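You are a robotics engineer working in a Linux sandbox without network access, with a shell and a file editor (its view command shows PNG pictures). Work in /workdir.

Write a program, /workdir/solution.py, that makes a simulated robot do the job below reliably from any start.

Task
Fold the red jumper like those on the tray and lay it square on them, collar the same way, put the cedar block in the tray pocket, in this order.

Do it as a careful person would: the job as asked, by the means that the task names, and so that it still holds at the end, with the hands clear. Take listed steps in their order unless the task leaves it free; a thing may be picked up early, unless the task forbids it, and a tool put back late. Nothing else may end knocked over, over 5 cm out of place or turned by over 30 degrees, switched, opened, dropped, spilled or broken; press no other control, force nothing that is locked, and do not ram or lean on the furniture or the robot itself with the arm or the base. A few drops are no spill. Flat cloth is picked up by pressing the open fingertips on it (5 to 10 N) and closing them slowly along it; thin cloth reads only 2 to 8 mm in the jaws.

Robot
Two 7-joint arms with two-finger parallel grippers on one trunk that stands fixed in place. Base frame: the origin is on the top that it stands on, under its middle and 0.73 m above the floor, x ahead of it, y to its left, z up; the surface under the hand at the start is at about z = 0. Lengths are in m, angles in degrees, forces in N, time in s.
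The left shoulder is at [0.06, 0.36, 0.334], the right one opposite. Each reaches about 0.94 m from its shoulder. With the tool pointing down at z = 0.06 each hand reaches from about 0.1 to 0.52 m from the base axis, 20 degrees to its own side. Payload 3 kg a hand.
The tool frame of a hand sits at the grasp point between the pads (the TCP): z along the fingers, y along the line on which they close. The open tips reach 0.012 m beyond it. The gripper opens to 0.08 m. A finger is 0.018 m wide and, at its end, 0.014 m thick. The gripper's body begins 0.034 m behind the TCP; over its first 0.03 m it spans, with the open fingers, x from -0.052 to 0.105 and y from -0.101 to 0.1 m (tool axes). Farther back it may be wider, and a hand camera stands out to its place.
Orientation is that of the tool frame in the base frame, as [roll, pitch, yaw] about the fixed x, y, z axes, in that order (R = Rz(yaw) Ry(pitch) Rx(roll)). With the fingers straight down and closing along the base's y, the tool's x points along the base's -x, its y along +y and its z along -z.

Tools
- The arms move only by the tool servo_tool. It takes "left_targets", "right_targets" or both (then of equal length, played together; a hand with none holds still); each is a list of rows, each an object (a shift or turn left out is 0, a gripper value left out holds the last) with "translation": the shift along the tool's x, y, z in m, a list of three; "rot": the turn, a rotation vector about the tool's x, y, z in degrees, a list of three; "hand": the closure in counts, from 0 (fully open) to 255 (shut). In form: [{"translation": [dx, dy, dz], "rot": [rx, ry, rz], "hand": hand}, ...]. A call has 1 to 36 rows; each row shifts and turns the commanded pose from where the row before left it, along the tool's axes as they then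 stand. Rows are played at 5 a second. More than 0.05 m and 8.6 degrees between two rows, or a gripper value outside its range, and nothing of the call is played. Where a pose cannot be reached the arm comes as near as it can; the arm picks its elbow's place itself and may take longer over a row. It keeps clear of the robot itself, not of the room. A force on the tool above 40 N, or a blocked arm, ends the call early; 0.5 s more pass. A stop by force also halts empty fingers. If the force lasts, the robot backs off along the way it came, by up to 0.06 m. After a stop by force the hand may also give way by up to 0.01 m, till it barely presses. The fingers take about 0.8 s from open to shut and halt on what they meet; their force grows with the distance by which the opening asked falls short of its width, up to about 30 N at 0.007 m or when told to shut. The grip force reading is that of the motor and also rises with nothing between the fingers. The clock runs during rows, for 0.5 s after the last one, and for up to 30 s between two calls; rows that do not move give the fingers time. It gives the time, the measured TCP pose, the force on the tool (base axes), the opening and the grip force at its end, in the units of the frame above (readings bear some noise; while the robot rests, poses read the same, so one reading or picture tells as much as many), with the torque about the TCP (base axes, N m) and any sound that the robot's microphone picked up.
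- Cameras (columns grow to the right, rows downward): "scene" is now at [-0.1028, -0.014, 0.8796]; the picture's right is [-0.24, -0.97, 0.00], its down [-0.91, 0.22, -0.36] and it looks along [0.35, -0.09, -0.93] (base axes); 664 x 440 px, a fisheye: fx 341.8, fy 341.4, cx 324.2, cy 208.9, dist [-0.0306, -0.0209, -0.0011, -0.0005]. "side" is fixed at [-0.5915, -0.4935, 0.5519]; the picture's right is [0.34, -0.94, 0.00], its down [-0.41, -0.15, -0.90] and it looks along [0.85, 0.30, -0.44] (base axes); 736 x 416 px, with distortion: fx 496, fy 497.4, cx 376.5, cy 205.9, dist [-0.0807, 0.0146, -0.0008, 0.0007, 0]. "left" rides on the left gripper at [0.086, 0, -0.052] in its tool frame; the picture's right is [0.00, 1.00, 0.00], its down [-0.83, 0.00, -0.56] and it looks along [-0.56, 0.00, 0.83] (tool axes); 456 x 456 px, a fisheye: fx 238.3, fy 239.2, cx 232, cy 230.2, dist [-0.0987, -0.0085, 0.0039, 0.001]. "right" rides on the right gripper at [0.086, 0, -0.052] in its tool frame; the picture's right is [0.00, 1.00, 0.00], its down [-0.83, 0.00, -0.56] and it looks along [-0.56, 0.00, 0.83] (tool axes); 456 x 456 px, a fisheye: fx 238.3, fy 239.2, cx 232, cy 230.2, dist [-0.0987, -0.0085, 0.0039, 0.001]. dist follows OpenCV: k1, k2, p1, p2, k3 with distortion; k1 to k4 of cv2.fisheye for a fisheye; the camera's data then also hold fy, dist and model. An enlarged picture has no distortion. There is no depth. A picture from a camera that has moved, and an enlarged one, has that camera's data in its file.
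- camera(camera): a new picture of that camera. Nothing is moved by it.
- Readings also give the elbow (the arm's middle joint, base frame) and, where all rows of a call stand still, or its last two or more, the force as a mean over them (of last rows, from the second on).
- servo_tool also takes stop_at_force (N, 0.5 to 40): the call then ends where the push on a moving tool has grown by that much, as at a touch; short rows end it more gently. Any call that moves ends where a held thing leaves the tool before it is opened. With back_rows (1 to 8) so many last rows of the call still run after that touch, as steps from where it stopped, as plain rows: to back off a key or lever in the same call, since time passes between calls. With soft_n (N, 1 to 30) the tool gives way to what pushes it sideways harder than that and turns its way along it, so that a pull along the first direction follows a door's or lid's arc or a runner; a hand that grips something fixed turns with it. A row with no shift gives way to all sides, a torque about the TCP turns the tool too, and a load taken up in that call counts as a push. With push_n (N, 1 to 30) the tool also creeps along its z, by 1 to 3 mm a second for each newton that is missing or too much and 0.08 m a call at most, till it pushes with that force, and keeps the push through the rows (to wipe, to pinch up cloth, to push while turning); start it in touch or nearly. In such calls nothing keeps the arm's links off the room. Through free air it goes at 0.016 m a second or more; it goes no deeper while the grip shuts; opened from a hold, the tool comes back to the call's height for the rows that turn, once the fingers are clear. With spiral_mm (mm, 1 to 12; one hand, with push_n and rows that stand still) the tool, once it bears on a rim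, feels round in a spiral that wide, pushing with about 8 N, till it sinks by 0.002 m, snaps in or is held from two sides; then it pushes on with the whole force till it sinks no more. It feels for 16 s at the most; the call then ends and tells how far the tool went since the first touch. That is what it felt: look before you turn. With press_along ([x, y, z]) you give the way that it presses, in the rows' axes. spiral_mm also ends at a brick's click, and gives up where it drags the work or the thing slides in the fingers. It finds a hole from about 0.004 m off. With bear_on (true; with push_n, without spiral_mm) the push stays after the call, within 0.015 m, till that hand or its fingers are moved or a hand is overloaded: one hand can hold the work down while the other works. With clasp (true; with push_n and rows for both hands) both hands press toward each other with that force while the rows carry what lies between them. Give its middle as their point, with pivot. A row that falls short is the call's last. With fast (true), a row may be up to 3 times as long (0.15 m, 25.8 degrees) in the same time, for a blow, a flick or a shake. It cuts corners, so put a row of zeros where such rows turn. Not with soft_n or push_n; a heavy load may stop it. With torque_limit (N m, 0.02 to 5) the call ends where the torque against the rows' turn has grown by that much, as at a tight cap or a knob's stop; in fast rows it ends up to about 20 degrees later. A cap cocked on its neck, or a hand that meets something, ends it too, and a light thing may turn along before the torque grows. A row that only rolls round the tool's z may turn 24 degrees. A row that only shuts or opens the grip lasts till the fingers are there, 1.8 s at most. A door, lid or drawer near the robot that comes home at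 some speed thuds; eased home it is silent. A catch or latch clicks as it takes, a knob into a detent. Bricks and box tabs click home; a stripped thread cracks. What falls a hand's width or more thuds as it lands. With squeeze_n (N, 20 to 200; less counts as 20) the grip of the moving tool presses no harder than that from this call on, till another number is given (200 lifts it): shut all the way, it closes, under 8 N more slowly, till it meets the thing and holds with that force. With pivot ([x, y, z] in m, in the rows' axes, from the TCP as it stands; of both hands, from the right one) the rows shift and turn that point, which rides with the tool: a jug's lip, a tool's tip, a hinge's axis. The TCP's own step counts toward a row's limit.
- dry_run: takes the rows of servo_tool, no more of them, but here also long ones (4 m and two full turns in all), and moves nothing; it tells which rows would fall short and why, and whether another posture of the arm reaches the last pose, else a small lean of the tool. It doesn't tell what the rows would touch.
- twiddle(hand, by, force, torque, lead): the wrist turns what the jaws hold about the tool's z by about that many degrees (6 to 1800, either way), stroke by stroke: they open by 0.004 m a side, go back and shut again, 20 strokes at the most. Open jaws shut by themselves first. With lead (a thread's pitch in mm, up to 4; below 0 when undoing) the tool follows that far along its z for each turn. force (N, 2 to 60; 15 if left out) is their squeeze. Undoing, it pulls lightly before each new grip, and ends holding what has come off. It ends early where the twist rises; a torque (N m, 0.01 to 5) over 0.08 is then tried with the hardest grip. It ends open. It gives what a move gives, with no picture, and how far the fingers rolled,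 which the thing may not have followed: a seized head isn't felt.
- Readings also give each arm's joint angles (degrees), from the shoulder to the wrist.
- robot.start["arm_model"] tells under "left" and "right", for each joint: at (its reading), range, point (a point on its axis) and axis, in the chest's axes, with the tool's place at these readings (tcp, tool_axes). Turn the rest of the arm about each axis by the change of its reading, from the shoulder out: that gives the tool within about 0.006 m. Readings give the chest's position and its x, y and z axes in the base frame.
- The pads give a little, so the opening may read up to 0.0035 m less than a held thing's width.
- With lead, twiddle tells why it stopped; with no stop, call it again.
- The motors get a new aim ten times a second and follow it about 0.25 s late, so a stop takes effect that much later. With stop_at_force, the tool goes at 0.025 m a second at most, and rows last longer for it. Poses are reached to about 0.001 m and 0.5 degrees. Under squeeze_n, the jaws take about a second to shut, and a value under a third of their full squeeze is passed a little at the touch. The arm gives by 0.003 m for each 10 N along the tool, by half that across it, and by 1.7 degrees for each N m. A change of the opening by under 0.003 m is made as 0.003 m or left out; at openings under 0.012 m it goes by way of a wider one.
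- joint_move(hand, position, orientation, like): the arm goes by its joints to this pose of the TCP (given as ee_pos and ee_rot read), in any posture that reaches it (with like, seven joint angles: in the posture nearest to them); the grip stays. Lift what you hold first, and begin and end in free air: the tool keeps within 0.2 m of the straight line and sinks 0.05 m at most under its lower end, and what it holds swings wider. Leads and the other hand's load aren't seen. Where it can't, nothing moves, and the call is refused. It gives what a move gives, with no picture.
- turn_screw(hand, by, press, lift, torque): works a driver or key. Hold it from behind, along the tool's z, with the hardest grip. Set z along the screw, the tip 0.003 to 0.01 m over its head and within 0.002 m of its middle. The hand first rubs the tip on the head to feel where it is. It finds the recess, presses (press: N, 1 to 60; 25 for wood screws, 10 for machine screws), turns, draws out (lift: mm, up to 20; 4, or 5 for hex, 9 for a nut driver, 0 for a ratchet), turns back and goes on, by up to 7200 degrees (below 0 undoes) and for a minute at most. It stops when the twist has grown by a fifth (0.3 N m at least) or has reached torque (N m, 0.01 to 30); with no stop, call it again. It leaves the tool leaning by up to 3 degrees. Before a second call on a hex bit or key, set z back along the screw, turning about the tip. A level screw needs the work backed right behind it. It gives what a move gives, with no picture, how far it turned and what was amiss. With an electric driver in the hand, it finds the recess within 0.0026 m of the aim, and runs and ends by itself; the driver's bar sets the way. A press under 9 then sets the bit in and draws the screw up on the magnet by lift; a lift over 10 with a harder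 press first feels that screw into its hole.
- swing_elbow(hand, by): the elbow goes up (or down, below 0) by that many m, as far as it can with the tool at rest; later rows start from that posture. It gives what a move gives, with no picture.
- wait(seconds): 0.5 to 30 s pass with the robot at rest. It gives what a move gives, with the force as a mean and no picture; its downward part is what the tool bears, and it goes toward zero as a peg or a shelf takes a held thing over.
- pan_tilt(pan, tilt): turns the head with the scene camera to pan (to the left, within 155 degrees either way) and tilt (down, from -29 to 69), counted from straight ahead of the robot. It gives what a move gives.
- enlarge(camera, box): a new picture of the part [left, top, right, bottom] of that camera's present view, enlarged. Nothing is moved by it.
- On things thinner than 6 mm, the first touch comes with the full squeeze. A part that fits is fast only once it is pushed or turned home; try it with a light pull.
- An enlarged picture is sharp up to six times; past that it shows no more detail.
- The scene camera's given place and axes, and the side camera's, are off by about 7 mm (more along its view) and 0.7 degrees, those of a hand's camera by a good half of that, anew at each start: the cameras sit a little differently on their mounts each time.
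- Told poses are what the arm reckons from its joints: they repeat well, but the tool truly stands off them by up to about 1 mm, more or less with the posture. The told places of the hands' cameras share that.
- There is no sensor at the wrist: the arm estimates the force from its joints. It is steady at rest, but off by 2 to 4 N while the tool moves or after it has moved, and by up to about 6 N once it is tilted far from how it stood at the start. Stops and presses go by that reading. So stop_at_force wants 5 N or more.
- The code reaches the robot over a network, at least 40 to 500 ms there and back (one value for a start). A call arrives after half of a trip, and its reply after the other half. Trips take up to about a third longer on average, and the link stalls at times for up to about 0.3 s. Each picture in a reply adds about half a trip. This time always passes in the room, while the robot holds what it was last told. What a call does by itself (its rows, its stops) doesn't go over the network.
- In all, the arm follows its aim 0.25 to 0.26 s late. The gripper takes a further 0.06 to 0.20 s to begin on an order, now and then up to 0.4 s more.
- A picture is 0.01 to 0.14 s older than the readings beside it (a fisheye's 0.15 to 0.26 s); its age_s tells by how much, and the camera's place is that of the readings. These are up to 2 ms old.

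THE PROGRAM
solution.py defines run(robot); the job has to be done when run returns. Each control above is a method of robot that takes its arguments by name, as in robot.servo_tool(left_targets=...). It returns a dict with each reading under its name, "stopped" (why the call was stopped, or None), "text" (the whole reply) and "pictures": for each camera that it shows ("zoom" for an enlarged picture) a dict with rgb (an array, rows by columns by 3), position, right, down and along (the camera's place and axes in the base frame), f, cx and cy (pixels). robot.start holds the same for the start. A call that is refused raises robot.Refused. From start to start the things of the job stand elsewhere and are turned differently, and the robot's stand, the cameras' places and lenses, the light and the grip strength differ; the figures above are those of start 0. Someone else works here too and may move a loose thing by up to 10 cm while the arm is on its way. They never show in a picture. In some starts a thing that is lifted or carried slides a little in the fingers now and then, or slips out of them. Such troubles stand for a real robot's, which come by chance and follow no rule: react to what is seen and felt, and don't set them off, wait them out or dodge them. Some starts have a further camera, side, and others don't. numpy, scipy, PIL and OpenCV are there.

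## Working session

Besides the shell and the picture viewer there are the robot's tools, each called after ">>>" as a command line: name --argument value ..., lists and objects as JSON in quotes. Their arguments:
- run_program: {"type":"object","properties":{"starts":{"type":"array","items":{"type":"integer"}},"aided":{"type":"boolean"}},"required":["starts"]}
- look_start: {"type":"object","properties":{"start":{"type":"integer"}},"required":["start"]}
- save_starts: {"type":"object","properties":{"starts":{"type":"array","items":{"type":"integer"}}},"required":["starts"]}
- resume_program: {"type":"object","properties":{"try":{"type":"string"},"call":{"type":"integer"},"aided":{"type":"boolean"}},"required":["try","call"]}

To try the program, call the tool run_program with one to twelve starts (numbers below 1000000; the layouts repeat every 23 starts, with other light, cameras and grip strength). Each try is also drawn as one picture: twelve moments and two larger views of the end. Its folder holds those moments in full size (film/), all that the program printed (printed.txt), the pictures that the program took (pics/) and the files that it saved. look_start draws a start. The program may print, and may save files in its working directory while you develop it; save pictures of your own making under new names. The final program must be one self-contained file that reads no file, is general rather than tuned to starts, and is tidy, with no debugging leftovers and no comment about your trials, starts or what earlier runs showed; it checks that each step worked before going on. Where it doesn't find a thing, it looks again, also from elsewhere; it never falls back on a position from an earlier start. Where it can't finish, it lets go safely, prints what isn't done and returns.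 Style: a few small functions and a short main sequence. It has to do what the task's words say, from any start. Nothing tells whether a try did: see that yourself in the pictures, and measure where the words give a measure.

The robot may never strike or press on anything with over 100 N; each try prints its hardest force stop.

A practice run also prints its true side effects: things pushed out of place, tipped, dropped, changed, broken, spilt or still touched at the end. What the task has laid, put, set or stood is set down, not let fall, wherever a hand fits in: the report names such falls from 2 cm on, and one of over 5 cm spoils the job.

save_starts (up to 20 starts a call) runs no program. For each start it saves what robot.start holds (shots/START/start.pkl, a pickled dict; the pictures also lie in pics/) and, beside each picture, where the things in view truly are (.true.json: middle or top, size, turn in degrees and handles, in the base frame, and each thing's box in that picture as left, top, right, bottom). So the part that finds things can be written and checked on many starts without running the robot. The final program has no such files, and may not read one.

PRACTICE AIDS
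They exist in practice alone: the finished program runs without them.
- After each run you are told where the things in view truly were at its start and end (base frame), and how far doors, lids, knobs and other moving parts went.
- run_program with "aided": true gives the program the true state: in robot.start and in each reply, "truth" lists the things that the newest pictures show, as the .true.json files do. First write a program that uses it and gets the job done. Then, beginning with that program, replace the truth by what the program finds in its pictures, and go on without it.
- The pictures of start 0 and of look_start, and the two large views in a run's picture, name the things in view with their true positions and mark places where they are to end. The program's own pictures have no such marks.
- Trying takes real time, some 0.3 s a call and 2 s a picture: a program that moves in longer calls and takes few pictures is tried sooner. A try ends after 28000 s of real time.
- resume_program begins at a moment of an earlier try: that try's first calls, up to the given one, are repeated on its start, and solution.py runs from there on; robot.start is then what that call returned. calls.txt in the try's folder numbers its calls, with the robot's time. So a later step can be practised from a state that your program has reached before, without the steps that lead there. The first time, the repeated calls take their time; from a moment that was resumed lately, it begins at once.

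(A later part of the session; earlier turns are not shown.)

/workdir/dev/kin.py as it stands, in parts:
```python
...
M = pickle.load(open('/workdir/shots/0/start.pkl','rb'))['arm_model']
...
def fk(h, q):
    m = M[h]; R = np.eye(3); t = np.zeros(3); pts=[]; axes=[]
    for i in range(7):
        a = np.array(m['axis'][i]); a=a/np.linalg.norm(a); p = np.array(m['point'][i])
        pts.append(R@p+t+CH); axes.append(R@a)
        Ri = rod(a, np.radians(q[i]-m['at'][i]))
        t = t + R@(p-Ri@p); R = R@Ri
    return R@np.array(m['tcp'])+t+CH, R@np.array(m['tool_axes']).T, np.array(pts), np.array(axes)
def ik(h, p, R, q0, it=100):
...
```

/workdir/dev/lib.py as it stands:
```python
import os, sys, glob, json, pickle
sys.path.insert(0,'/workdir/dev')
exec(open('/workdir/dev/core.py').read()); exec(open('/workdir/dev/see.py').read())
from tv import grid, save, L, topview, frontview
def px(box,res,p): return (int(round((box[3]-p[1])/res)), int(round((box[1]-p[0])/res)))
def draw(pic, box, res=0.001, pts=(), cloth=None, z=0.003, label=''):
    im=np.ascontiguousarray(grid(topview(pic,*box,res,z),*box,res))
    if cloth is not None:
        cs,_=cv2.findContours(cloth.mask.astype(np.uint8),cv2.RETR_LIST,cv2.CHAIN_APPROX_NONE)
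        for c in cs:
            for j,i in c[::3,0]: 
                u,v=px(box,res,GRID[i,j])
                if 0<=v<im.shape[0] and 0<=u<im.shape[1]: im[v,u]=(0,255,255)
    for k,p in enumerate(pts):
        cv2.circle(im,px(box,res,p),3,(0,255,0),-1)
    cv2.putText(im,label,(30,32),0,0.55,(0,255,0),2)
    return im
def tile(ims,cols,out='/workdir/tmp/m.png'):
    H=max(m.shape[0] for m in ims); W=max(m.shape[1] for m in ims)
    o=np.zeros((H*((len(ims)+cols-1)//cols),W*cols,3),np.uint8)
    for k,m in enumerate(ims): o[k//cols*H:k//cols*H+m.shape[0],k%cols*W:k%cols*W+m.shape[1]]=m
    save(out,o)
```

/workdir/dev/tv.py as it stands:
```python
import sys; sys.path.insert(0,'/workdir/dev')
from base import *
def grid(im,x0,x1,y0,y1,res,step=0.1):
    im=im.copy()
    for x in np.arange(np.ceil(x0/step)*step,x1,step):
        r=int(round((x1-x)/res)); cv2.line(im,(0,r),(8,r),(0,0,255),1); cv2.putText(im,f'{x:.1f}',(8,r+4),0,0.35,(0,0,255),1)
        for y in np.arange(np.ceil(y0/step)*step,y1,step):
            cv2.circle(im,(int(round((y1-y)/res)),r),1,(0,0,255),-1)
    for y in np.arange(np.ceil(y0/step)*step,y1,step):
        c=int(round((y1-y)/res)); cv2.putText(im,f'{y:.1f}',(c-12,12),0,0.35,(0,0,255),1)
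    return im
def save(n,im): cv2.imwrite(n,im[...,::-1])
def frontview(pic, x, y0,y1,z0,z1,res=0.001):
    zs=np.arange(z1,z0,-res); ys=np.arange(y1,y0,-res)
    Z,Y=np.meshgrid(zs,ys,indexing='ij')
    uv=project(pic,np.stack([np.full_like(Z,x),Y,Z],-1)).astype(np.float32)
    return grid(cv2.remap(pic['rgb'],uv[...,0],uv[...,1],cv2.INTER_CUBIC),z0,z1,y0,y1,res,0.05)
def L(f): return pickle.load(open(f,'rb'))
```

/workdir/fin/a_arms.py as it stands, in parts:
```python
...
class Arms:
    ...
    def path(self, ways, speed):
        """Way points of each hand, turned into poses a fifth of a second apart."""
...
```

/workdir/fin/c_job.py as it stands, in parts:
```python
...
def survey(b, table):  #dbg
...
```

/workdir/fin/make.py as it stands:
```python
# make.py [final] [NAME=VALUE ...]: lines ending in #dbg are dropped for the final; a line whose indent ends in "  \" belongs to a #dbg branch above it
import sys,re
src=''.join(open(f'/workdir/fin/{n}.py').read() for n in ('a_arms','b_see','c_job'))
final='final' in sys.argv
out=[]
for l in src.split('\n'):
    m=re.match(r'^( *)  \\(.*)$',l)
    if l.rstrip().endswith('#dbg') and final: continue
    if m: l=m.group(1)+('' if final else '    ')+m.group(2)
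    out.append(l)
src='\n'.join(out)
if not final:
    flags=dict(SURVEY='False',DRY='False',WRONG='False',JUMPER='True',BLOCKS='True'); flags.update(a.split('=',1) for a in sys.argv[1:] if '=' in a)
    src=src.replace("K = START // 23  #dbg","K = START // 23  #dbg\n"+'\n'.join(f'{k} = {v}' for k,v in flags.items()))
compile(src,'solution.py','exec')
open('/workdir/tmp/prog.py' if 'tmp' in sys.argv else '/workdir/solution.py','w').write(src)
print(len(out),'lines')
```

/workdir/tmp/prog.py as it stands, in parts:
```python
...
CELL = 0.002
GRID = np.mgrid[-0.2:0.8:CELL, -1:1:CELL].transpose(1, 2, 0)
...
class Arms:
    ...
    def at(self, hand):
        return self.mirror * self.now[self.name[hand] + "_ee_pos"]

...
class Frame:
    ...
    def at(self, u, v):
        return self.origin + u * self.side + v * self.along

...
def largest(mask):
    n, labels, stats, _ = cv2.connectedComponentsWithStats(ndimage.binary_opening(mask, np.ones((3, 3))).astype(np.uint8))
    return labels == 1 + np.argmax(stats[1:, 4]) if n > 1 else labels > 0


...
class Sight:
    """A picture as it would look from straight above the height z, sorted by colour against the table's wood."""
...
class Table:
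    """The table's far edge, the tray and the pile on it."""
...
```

```bash
cd /workdir; python3 - <<'E'
import pickle,numpy as np
for s in [0, 1, 4, 5, 9, 10, 13, 14, 16, 18, 20, 21]:
    xy,angle,out=pickle.load(open(f'runs/023_start{s}/survey.p','rb'))
    print('==',s,xy.round(3),round(angle))
    for yaw in sorted({o[3] for o in out}):
        row=[o for o in out if o[3]==yaw]
        def c(o): return '  ' if not o[4] else ''.join('#' if r else '.' for r in o[5])
        print(f'  yaw {yaw:5.0f} skew {row[0][0]:3d} ', ' | '.join(' '.join(c(o) for o in sorted([o for o in row if o[1]==lean],key=lambda o:o[2])) for lean in (0,15,25,35,45)))
E
cut -c1-250 runs/023_start21/log.txt | sed -n '12,40p'
```

```text
== 0 [0.006 0.123] 142
  yaw   -78 skew -40  .. .. ## | ## ## .. | ## .. .. |    ..    |         
  yaw   -58 skew -20  .. .. ## | ## ## .. | ## .. .. |    ..    |         
  yaw   -38 skew   0  .. .. .. | .. .. .. | .. .. .. |    ..    |         
  yaw   -18 skew  20  .. .. .. | .. .. .. | .. .. .. |    ..    |         
  yaw     2 skew  40  .. .. .. | .. .. .. | ..    .. |          |         
== 1 [0.005 0.157] 170
  yaw  -150 skew  40  .# .. .. | ## .. .. | .. ## .. |    ..    |         
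  yaw   -50 skew -40  .. .. .. | .. ## ## | ## ## .. |    ..    |         
  yaw   -30 skew -20  .. .. ## | .. .. .. | .. ## .. |    ..    |         
  yaw   -10 skew   0  .. .. .. | .. .. .. | .. .. .. |    ##    |         
  yaw    10 skew  20  .. .. .. | .. .. .. | .. .. #. |    ..    |         
== 4 [-0.003  0.118] 98
  yaw  -122 skew -40  ## .. .. | .. .. ## | .. .. .. |    ..    |         
  yaw  -102 skew -20  ## .. .# | ## .. .. | .. .. .. |    ..    |         
  yaw   -82 skew   0  .. .. ## | ## ## .. | .. .. .. |    ..    |         
  yaw   -62 skew  20  .. .. ## | ## ## .. | .. .. .. |    ..    |         
  yaw   -42 skew  40  .. .. .. | .. .. .. | .. .. .. |    ..    |         
== 5 [-0.001  0.184] 99
  yaw  -121 skew -40  .. .. .. | ## .. .. | .. ## ## |    ..    |         
  yaw  -101 skew -20           |          |          |          |         
  yaw   -81 skew   0  .. .. .. | .. .. .. | ## ## .. |    ##    |         
  yaw   -61 skew  20  .. .. .. | .. .. ## | ## ## ## |    ##    |         
  yaw   -41 skew  40  .. .. .. | .. .. ## | .. ## ## |    ##    |         
== 9 [0.027 0.157] 180
  yaw  -140 skew  40           |          |          |          |         
  yaw   -40 skew -40  .. ..    | ..       |          |          |         
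  yaw   -20 skew -20  .. .. .. |       .. |          |          |         
  yaw     0 skew   0           |          |          |          |         
== 10 [0.032 0.134] 49
  yaw  -151 skew -20  ## .. .. | .# ## .. | .. .. .# |    ..    |         
  yaw  -131 skew   0  ## .. .. | ## ## .. | .. .. #. |    ..    |         
  yaw  -111 skew  20  .. .. .. | ## ## ## | ## .. .. |    ..    |         
  yaw   -91 skew  40  .. .. .. | ## ## .. | ## ## .. |    ..    |         
  yaw     9 skew -40  .. .. .. | .. .. .. | .. .. ## |    ..    |         
== 13 [0.008 0.104] 90
  yaw  -130 skew -40           |          |       .. |          |         
  yaw  -110 skew -20           |          |          |          |         
  yaw   -90 skew   0           |          |          |          |         
  yaw   -70 skew  20           |          |          |          |         
  yaw   -50 skew  40           |          |          |          |         
== 14 [0.03  0.184] 56
  yaw  -144 skew -20           |       .. |    .. .. |    #.    |         
  yaw  -124 skew   0           |          |       .# |          |         
  yaw  -104 skew  20           |          |          |          |         
  yaw   -84 skew  40           |          |          |          |         
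  yaw    16 skew -40  .. .. .. | .. .. .. | .. .. .. |    ..    |         
== 16 [-0.006  0.187] 53
  yaw  -147 skew -20  .. .. .. | ## .. .. | #. .# .. |    #.    |         
  yaw  -127 skew   0  .. .. .. | ## .. .. | .. ## .# |    ..    |         
  yaw  -107 skew  20  .. .. .. | .. .. .. | ## .. ## |    ..    |         
  yaw   -87 skew  40  .. .. .. | .. .. .. | ## ## .. |    ..    |         
  yaw    13 skew -40  .. .. .. | .. .. .. | .. .. .. |    ..    |         
== 18 [0.008 0.19 ] 63
  yaw  -157 skew -40  .. .. .. | #. .. .. | #. .. .. |    .#    |         
  yaw  -137 skew -20  .. .. .. | ## .. .. | .. ## .. |    #.    |         
  yaw  -117 skew   0  .. .. .. | .. .. .. | ## ## ## |    ..    |         
  yaw   -97 skew  20  .. .. .. | .. .. .. | ## ## #. |    ..    |         
  yaw   -77 skew  40  .. .. .. | .. .. .. | ## ## .. |    ##    |         
== 20 [0.009 0.167] 41
  yaw  -159 skew -20  .. .. .. | ## .. .. | .. .# .. |    #.    |         
  yaw  -139 skew   0  .. .. .. | ## .. .. | .. ## .# |    ..    |         
  yaw  -119 skew  20  .. .. .. | ## ## .. | .. .. #. |    ..    |         
  yaw   -99 skew  40  .. .. .. | ## ## ## | ## .. .. |    ..    |         
  yaw     1 skew -40  .. .. #. | .. .. .. | .. .. ## |    ..    |         
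== 21 [-0.003  0.188] 45
  yaw  -155 skew -20  .. .. .. | ## .. .. | #. .. .. |    ##    |         
  yaw  -135 skew   0  .. .. .. | ## .. .. | .. ## .. |    ..    |         
  yaw  -115 skew  20  .. .. .. | .. .. .. | ## ## ## |    ..    |         
  yaw   -95 skew  40  .. .. .. | .. .. .. | ## ## #. |    ..    |         
  yaw     5 skew -40  .. .. .. | .. .. .. | .. .. .. |    ..    |         
    far [0.27  0.064 0.342] [ 90.  -0. -20.] F [-0.8, 0.7, 0.7] w 0.0801 q [55, -2, 11, 117, -7, 83, -21] elb [ 0.09 -0.29  0.65] 
    T [[0.048, 0.535, 0.003], [0.183, 0.672, 0.003], [0.096, 0.665, 0.035], [0.055, 0.577, 0.001]] [0.149, 0.589, 0.004] 0.19 0.07
block [[ 0.01  45.    -0.005  0.188]]
table 0.631 rim 0.118 pile [0.207 0.013] [ 0.974 -0.225] [0.178 0.186]
[10] joint_move real 2 sim 17.8  
    far [0.25  0.143 0.342] [ 90.  -0. -20.] F [-0.8, 1.6, 0.4] w 0.0801 q [86, 10, -16, 102, -4, 87, -19] elb [ 0.09 -0.23  0.63] 
    T [[0.048, 0.535, 0.003], [0.183, 0.672, 0.003], [0.096, 0.665, 0.035], [0.055, 0.577, 0.001]] [0.149, 0.589, 0.004] 0.19 0.07
block [[ 0.006 45.    -0.003  0.188]]
[12] joint_move real 4 sim 22.3  
    far [ 0.4  -0.28  0.24] [70.  0.  0.] F [-0.2, -2.7, 0.6] w 0.0801 q [-23, -34, 39, 160, 27, 51, -77] elb [-0.03 -0.26  0.63] 
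[13] joint_move real 5 sim 25.6  
    near [0.25 0.12 0.17] [-45. -15.  15.] F [0.0, 0.9, 0.7] w 0.0801 q [40, -13, 11, 158, 5, 56, 2] elb [0.06 0.34 0.66] 
[14] dry_run real 1 sim None  ['right hand would fall short: row 7, 8, 9, 10, 11, 12, 13, 14, 25 (row 7: joint 2, 4 at its end (1 is at the shoulder); short by 0.017 m and 5.0 degrees; another posture of the arm reaches the last pose)']
[15] dry_run real 1 sim None  ['right hand would fall short: row 11, 12, 13, 14, 15, 16, 17, 27 (row 11: joint 4 at its end (1 is at the shoulder); short by 0.012 m and 5.0 degrees; another posture of the arm reaches the last pose)']
[16] dry_run real 1 sim None  ['right hand would fall short: row 5, 6, 7, 8, 9, 10, 11, 12, 14, 15 (row 5: joint 4 at its end (1 is at the shoulder); short by 0.006 m and 2.0 degrees; another posture of the arm reaches the last pose)']
[17] dry_run real 1 sim None  ['right hand would fall short: row 6, 7, 8, 9, 10, 11, 12, 13, 14 (row 6: joint 2, 4 at its end (1 is at the shoulder); short by 0.014 m and 6.0 degrees; another posture of the arm reaches the last pose)']
[18] dry_run real 1 sim None  ['right hand would fall short: row 9, 10, 11, 12, 13, 14, 15, 26 (row 9: joint 2, 4 at its end (1 is at the shoulder); short by 0.016 m and 5.0 degrees; another posture of the arm reaches the last pose)']
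[19] dry_run real 1 sim None  ['right hand would fall short: row 12, 13, 14, 15, 16, 22 (row 12: joint 4 at its end (1 is at the shoulder); short by 0.014 m and 6.0 degrees; another posture of the arm reaches the last pose)']
[20] dry_run real 1 sim None  ['right hand would fall short: row 8, 9, 10, 28 (row 8: joint 4 at its end (1 is at the shoulder); short by 0.014 m and 4.0 degrees; another posture of the arm reaches the last pose)']
[21] dry_run real 2 sim None  ['right hand would fall short: row 13, 15 (row 13: joint 2, 4 at its end (1 is at the shoulder); short by 0.007 m and 2.0 degrees; another posture of the arm reaches the last pose)']
[22] dry_run real 1 sim None  ['right hand would fall short: row 6, 7, 8, 9, 10, 27 (row 6: joint 2, 4 at its end (1 is at the shoulder); short by 0.009 m and 3.0 degrees; another posture of the arm reaches the last pose)']
[23] dry_run real 1 sim None  ['right hand would fall short: row 12, 13, 14, 16, 17, 23 (row 12: joint 2, 4 at its end (1 is at the shoulder); short by 0.015 m and 6.0 degrees; another posture of the arm reaches the last pose)']
[24] dry_run real 0 sim None  ['every row is in reach']
[25] dry_run real 0 sim None  ['every row is in reach']
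[26] dry_run real 0 sim None  ['every row is in reach']
[27] dry_run real 0 sim None  ['every row is in reach']
[28] dry_run real 1 sim None  ['right hand would fall short: row 8, 9, 31 (row 8: joint 2, 4 at its end (1 is at the shoulder); short by 0.018 m and 6.0 degrees; another posture of the arm reaches the last pose)']
[29] dry_run real 1 sim None  ["right hand would fall short: row 27 (row 27: the arm would meet the robot's body; short by 0.018 m and 6.0 degrees; another posture of the arm reaches the last pose)"]
[30] dry_run real 1 sim None  ["right hand would fall short: row 12, 13, 17 (row 12: the arm would meet the robot's body; short by 0.009 m and 3.0 degrees; another posture of the arm reaches the last pose)"]
```

```bash
cd /workdir; python3 - <<'E'
import sys; sys.path.insert(0,'dev')
from kin import *
np.set_printoptions(suppress=True,precision=3)
for q in ([44,-70,92,174,90,70,-47],[0,0,0,174,0,0,0],[0,0,0,170,0,0,0],[0,0,0,165,0,0,0],[0,0,0,160,0,0,0],[36,-76,115,168,112,72,-51]):
    x,R,pts,ax=fk('right',q); print(q,x,'wrist',pts[5],'d',np.linalg.norm(pts[5]-pts[0]),'elbow',pts[3])
E
python3 - <<'E'
exec(open('/workdir/dev/lib.py').read())
a=L('/workdir/runs/022_start21/109_end.pkl')['rgb'][:, 100:520]
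b=L('/workdir/runs/022_start21/006_scene.pkl')['rgb']
tile([cv2.resize(a,None,fx=1.6,fy=1.6),cv2.resize(b,None,fx=1.5,fy=1.5)],2)
E
```

```text
[44, -70, 92, 174, 90, 70, -47] [ 0.01  -0.109  0.101] wrist [-0.045 -0.177  0.308] d 0.21256002540894298 elbow [-0.212 -0.508  0.439]
[0, 0, 0, 174, 0, 0, 0] [ 0.374 -0.36   0.08 ] wrist [ 0.265 -0.36   0.277] d 0.21256752732358175 elbow [ 0.143 -0.36   0.65 ]
[0, 0, 0, 170, 0, 0, 0] [ 0.413 -0.36   0.098] wrist [ 0.29  -0.36   0.286] d 0.23536523487529634 elbow [ 0.143 -0.36   0.65 ]
[0, 0, 0, 165, 0, 0, 0] [ 0.46  -0.36   0.123] wrist [ 0.322 -0.36   0.3  ] d 0.26374951632971055 elbow [ 0.143 -0.36   0.65 ]
[0, 0, 0, 160, 0, 0, 0] [ 0.505 -0.36   0.153] wrist [ 0.351 -0.36   0.317] d 0.2918692466855493 elbow [ 0.143 -0.36   0.65 ]
[36, -76, 115, 168, 112, 72, -51] [ 0.001 -0.109  0.016] wrist [-0.056 -0.172  0.224] d 0.24671881754080394 elbow [-0.239 -0.485  0.377]
```

View /workdir/tmp/m.png

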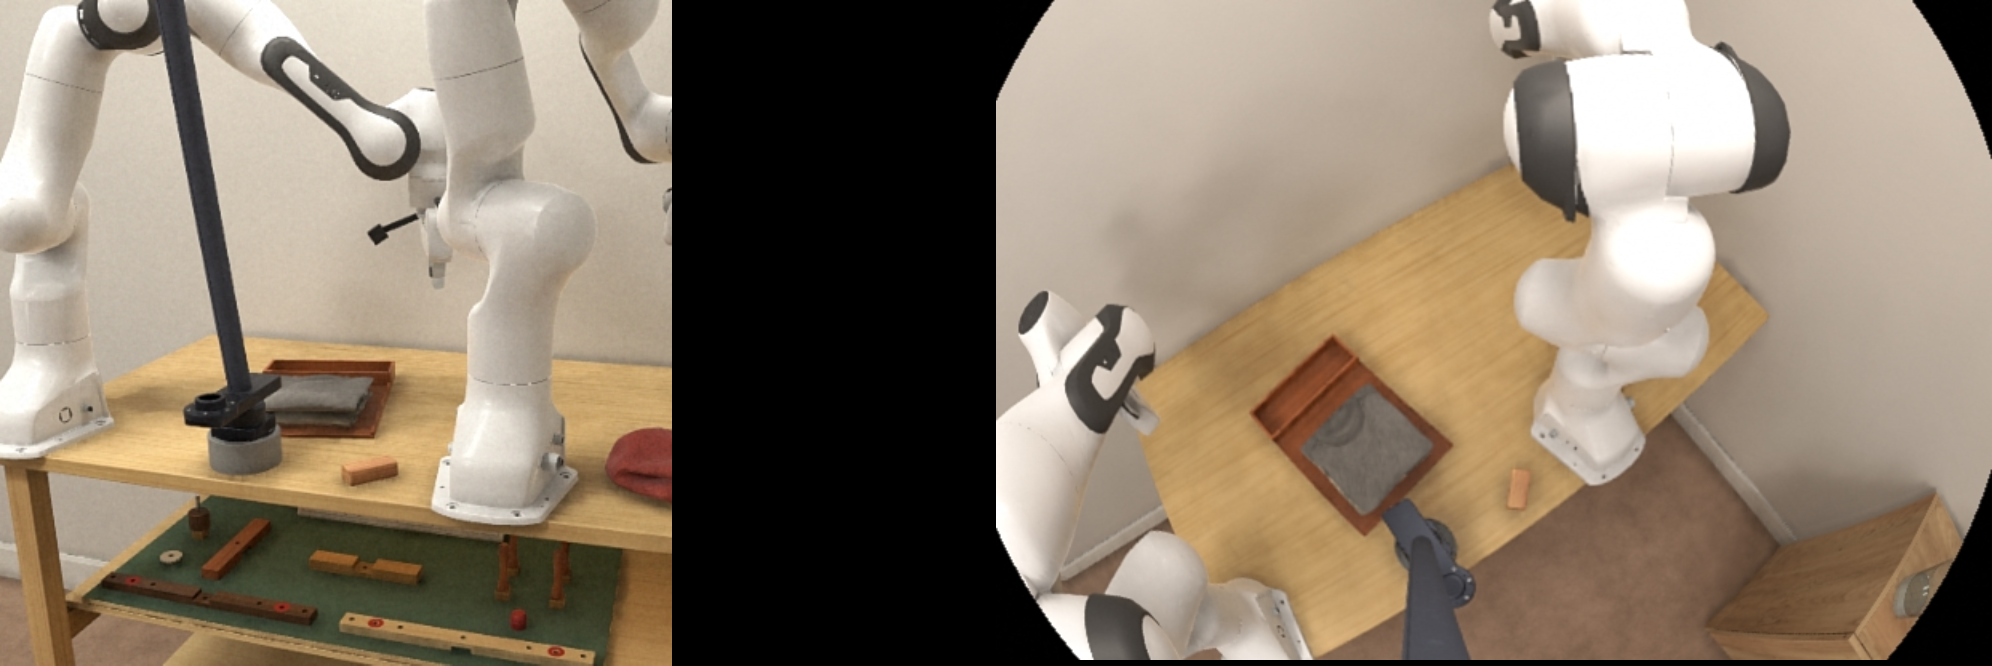

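```bash
cd /workdir; cat > tmp/k.py <<'E'
import sys; sys.path.insert(0,'dev')
from kin import *
np.set_printoptions(suppress=True,precision=2,linewidth=200)
TD=np.diag([-1.,1,-1]); rng=np.random.default_rng(0)
lo,hi=np.array(M['left']['range']).T
def segd(a,b,c,d):
    s=np.linspace(0,1,15)[:,None]; return np.linalg.norm((a+s*(b-a))[:,None]-(c+s*(d-c))[None],axis=2).min()
for xy in [(-0.004,0.186),(0.034,0.174),(0.006,0.107)]:
  for z in (0.02,0.1,0.18):
    R=Rot.from_euler('z',-90,degrees=True).as_matrix()@TD; sol=[]
    for k in range(120):
        q,e=ik('left',np.r_[xy,z],R,rng.uniform(lo,hi),60)
        if e<5e-4 and abs(q[2])<110:
            x,_,pts,_=fk('left',q); pole=segd(pts[3],pts[5],np.array([-0.01,0,0.1]),np.array([-0.1,0,0.85]))
            sol.append((min((q-lo)[:6].min(),(hi-q)[:6].min()),pole,q,pts[3],pts[5]))
    print(xy,z,len(sol))
    for m,pole,q,el,w in sorted([s for s in sol if s[1]>0.09],key=lambda s:-s[0])[:5]: print('   margin %.0f pole %.2f'%(m,pole),q.round(),'elb',el,'wr',w)
E
python3 tmp/k.py
```

```text
(-0.004, 0.186) 0.02 54
   margin 11 pole 0.13 [  95.   17.    1.  163. -147.    0. -208.] elb [0.05 0.19 0.61] wr [0.04 0.11 0.23]
   margin 11 pole 0.13 [  95.   17.    1.  163. -147.    0. -208.] elb [0.05 0.19 0.61] wr [0.04 0.11 0.23]
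   margin 11 pole 0.13 [  95.   17.    1.  163. -147.    0. -208.] elb [0.05 0.19 0.61] wr [0.04 0.11 0.23]
   margin 11 pole 0.13 [  94.   17.    1.  163. -147.    0. -208.] elb [0.05 0.19 0.61] wr [0.04 0.11 0.23]
   margin 11 pole 0.13 [  94.   17.    1.  163. -147.    0. -208.] elb [0.05 0.19 0.61] wr [0.04 0.11 0.23]
(-0.004, 0.186) 0.1 14
   margin 8 pole 0.15 [  21.    9.  101.  166.  150.  -19. -119.] elb [0.06 0.27 0.65] wr [-0.08  0.14  0.31]
   margin 6 pole 0.18 [-158.  -14.  -76.  168.  137.  -21. -103.] elb [0.08 0.26 0.65] wr [-0.09  0.17  0.31]
   margin 4 pole 0.19 [ 23.  19. 105. 170. 127. -24. -91.] elb [0.11 0.25 0.64] wr [-0.09  0.19  0.31]
   margin 3 pole 0.20 [-157.  -20.  -75.  171.  126.  -24.  -90.] elb [0.11 0.25 0.64] wr [-0.09  0.19  0.31]
   margin 1 pole 0.18 [  15.  -27.   77.  173. -116.  -29.  119.] elb [-0.08  0.31  0.62] wr [0.07 0.14 0.31]
(-0.004, 0.186) 0.18 0
(0.034, 0.174) 0.02 33
   margin 10 pole 0.14 [  88.   18.   -1.  161. -154.   -1. -209.] elb [0.07 0.19 0.61] wr [0.08 0.1  0.23]
   margin 10 pole 0.14 [  88.   18.   -1.  161. -154.   -1. -209.] elb [0.07 0.19 0.61] wr [0.08 0.1  0.23]
   margin 10 pole 0.14 [ 120.   17.   -4.  164.  139.    2. -112.] elb [-0.02  0.21  0.61] wr [-0.05  0.14  0.23]
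   margin 9 pole 0.14 [  88.   18.   -2.  161. -155.   -1. -209.] elb [0.07 0.19 0.61] wr [0.08 0.1  0.23]
   margin 9 pole 0.14 [  88.   18.   -1.  161. -155.   -1. -209.] elb [0.07 0.19 0.61] wr [0.08 0.1  0.23]
(0.034, 0.174) 0.1 12
   margin 5 pole 0.15 [  12.   18.  104.  169.  129.  -23. -105.] elb [0.12 0.27 0.64] wr [-0.05  0.15  0.31]
   margin 4 pole 0.20 [   4.  -19.   77.  170. -127.  -24.  119.] elb [-0.03  0.29  0.64] wr [0.11 0.13 0.31]
   margin 4 pole 0.20 [   4.  -19.   76.  170. -127.  -24.  119.] elb [-0.03  0.29  0.64] wr [0.11 0.13 0.31]
   margin 1 pole 0.21 [   2.  -28.   78.  173. -114.  -31.  106.] elb [-0.08  0.28  0.62] wr [0.12 0.15 0.31]
   margin 0 pole 0.10 [  11.    5.   94.  163.  164.  -18. -150.] elb [0.07 0.28 0.65] wr [-0.01  0.1   0.31]
(0.034, 0.174) 0.18 0
(0.006, 0.107) 0.02 48
   margin 13 pole 0.14 [102.  19.  18. 161. 103.  -6. -75.] elb [-0.    0.19  0.61] wr [-0.08  0.13  0.23]
   margin 12 pole 0.15 [114.  18.   7. 162. 100.  -2. -69.] elb [-0.02  0.21  0.61] wr [-0.08  0.14  0.23]
   margin 10 pole 0.16 [ 48.  20.  32. 164. -97.  10.  85.] elb [0.15 0.2  0.61] wr [0.09 0.11 0.23]
   margin 8 pole 0.17 [   2.   50.   65.  166. -104.   46.   75.] elb [0.32 0.27 0.51] wr [0.09 0.13 0.23]
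   margin 8 pole 0.17 [   2.   51.   65.  166. -104.   47.   75.] elb [0.33 0.28 0.51] wr [0.09 0.13 0.23]
(0.006, 0.107) 0.1 44
   margin 1 pole 0.18 [-136.   63.  -89.  173.   87.   64.  -39.] elb [-0.2   0.5   0.47] wr [-0.05  0.18  0.31]
   margin 1 pole 0.19 [-21.  80.  85. 173. -94.  79.  63.] elb [0.38 0.39 0.38] wr [0.08 0.15 0.31]
   margin 0 pole 0.18 [ 45. -85.  96. 174.  96.  84. -38.] elb [-0.22  0.53  0.35] wr [-0.05  0.18  0.31]
   margin 0 pole 0.19 [160. -55. -88. 174. -84.  55.  62.] elb [0.33 0.37 0.52] wr [0.08 0.15 0.31]
   margin 0 pole 0.18 [-136.   55.  -92.  174.   84.   56.  -38.] elb [-0.18  0.48  0.52] wr [-0.05  0.18  0.31]
(0.006, 0.107) 0.18 28
   margin 1 pole 0.18 [-136.   97. -103.  173.   78.   98.  -39.] elb [-0.22  0.52  0.31] wr [-0.05  0.18  0.39]
   margin 1 pole 0.19 [-20.  96. 103. 173. -78.  98.  63.] elb [0.38 0.39 0.32] wr [0.08 0.15 0.39]
   margin 1 pole 0.18 [-136.   96. -103.  173.   78.   97.  -39.] elb [-0.22  0.52  0.32] wr [-0.05  0.18  0.39]
   margin 1 pole 0.19 [-19.  98. 102. 172. -79.  99.  63.] elb [0.38 0.39 0.31] wr [0.08 0.15 0.39]
   margin 1 pole 0.18 [ 43. -98.  78. 172.  79.  99. -39.] elb [-0.22  0.52  0.31] wr [-0.05  0.18  0.39]/workdir/dev/kin.py:31: RuntimeWarning: divide by zero encountered in scalar divide
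  q = np.clip(q+dq*min(1,10/np.abs(dq).max()),lo,hi)
```

```bash
cd /workdir; python3 fin/make.py tmp; cat > tmp/k2.py <<'E'
import os,sys,glob,pickle
os.chdir('/workdir/tmp'); exec(open('/workdir/tmp/prog.py').read())
log=lambda *a:None
seen=set(); ims=[]
for f in sorted(glob.glob('/workdir/runs/02*/*_tray.pkl')+glob.glob('/workdir/runs/01*/*_tray.pkl'))[::-1]:
    s=int(f.split('start')[-1].split('/')[0].split('_')[0])%23
    if s in seen: continue
    pic=pickle.load(open(f,'rb'))
    try: t=Table(pic)
    except Exception as e: print(s,'ERR',e); continue
    seen.add(s); S=Sight(pic); w=largest(S.wood); i=int((min(t.edge-0.07,0.42)+0.2)/CELL)
    ys=GRID[i,w[i],1]
    print(s,'edge %.3f'%t.edge,'y from %.2f'%ys.min(),'tray far',t.tray.at(-0.115,-0.039).round(2),t.tray.at(-0.115,0.28).round(2))
    ims.append((s,S.rgb[::-2,::-2][50:, 50:450].copy()))
ims.sort(key=lambda a:a[0])
for s,im in ims: cv2.putText(im,str(s),(5,20),0,0.6,(0,255,0),2)
ims=[im for _,im in ims]; ims+=[0*ims[0]]*(-len(ims)%4)
cv2.imwrite('/workdir/tmp/m.png',np.vstack([np.hstack(ims[k:k+4]) for k in range(0,len(ims),4)])[...,::-1])
E
python3 tmp/k2.py | sort -n
```

```text
873 lines
0 edge 0.625 y from -0.40 tray far [ 0.45 -0.07] [ 0.15 -0.19]
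1 edge 0.632 y from -0.40 tray far [ 0.41 -0.21] [ 0.09 -0.21]
2 edge 0.463 y from -0.41 tray far [ 0.12 -0.17] [ 0.44 -0.14]
3 edge 0.469 y from -0.42 tray far [ 0.08 -0.13] [ 0.39 -0.18]
4 edge 0.621 y from -0.40 tray far [ 0.42 -0.17] [ 0.1  -0.17]
5 edge 0.623 y from -0.40 tray far [ 0.42 -0.08] [ 0.11 -0.1 ]
6 edge 0.463 y from -0.44 tray far [ 0.11 -0.15] [ 0.43 -0.17]
7 edge 0.630 y from -0.43 tray far [ 0.41 -0.11] [ 0.09 -0.12]
8 edge 0.417 y from -0.48 tray far [ 0.07 -0.24] [ 0.39 -0.25]
9 edge 0.638 y from -0.40 tray far [ 0.39 -0.12] [ 0.07 -0.12]
10 edge 0.629 y from -0.40 tray far [ 0.35 -0.26] [ 0.06 -0.12]
12 edge 0.461 y from -0.43 tray far [ 0.08 -0.17] [ 0.4  -0.21]
13 edge 0.627 y from -0.40 tray far [ 0.41 -0.11] [ 0.09 -0.06]
14 edge 0.636 y from -0.40 tray far [ 0.41 -0.09] [ 0.1  -0.02]
16 edge 0.623 y from -0.41 tray far [ 0.4  -0.07] [ 0.09 -0.01]
18 edge 0.619 y from -0.40 tray far [ 0.36 -0.27] [ 0.06 -0.15]
20 edge 0.642 y from -0.41 tray far [ 0.43 -0.16] [ 0.12 -0.24]
21 edge 0.632 y from -0.40 tray far [ 0.39 -0.15] [ 0.08 -0.07]
```

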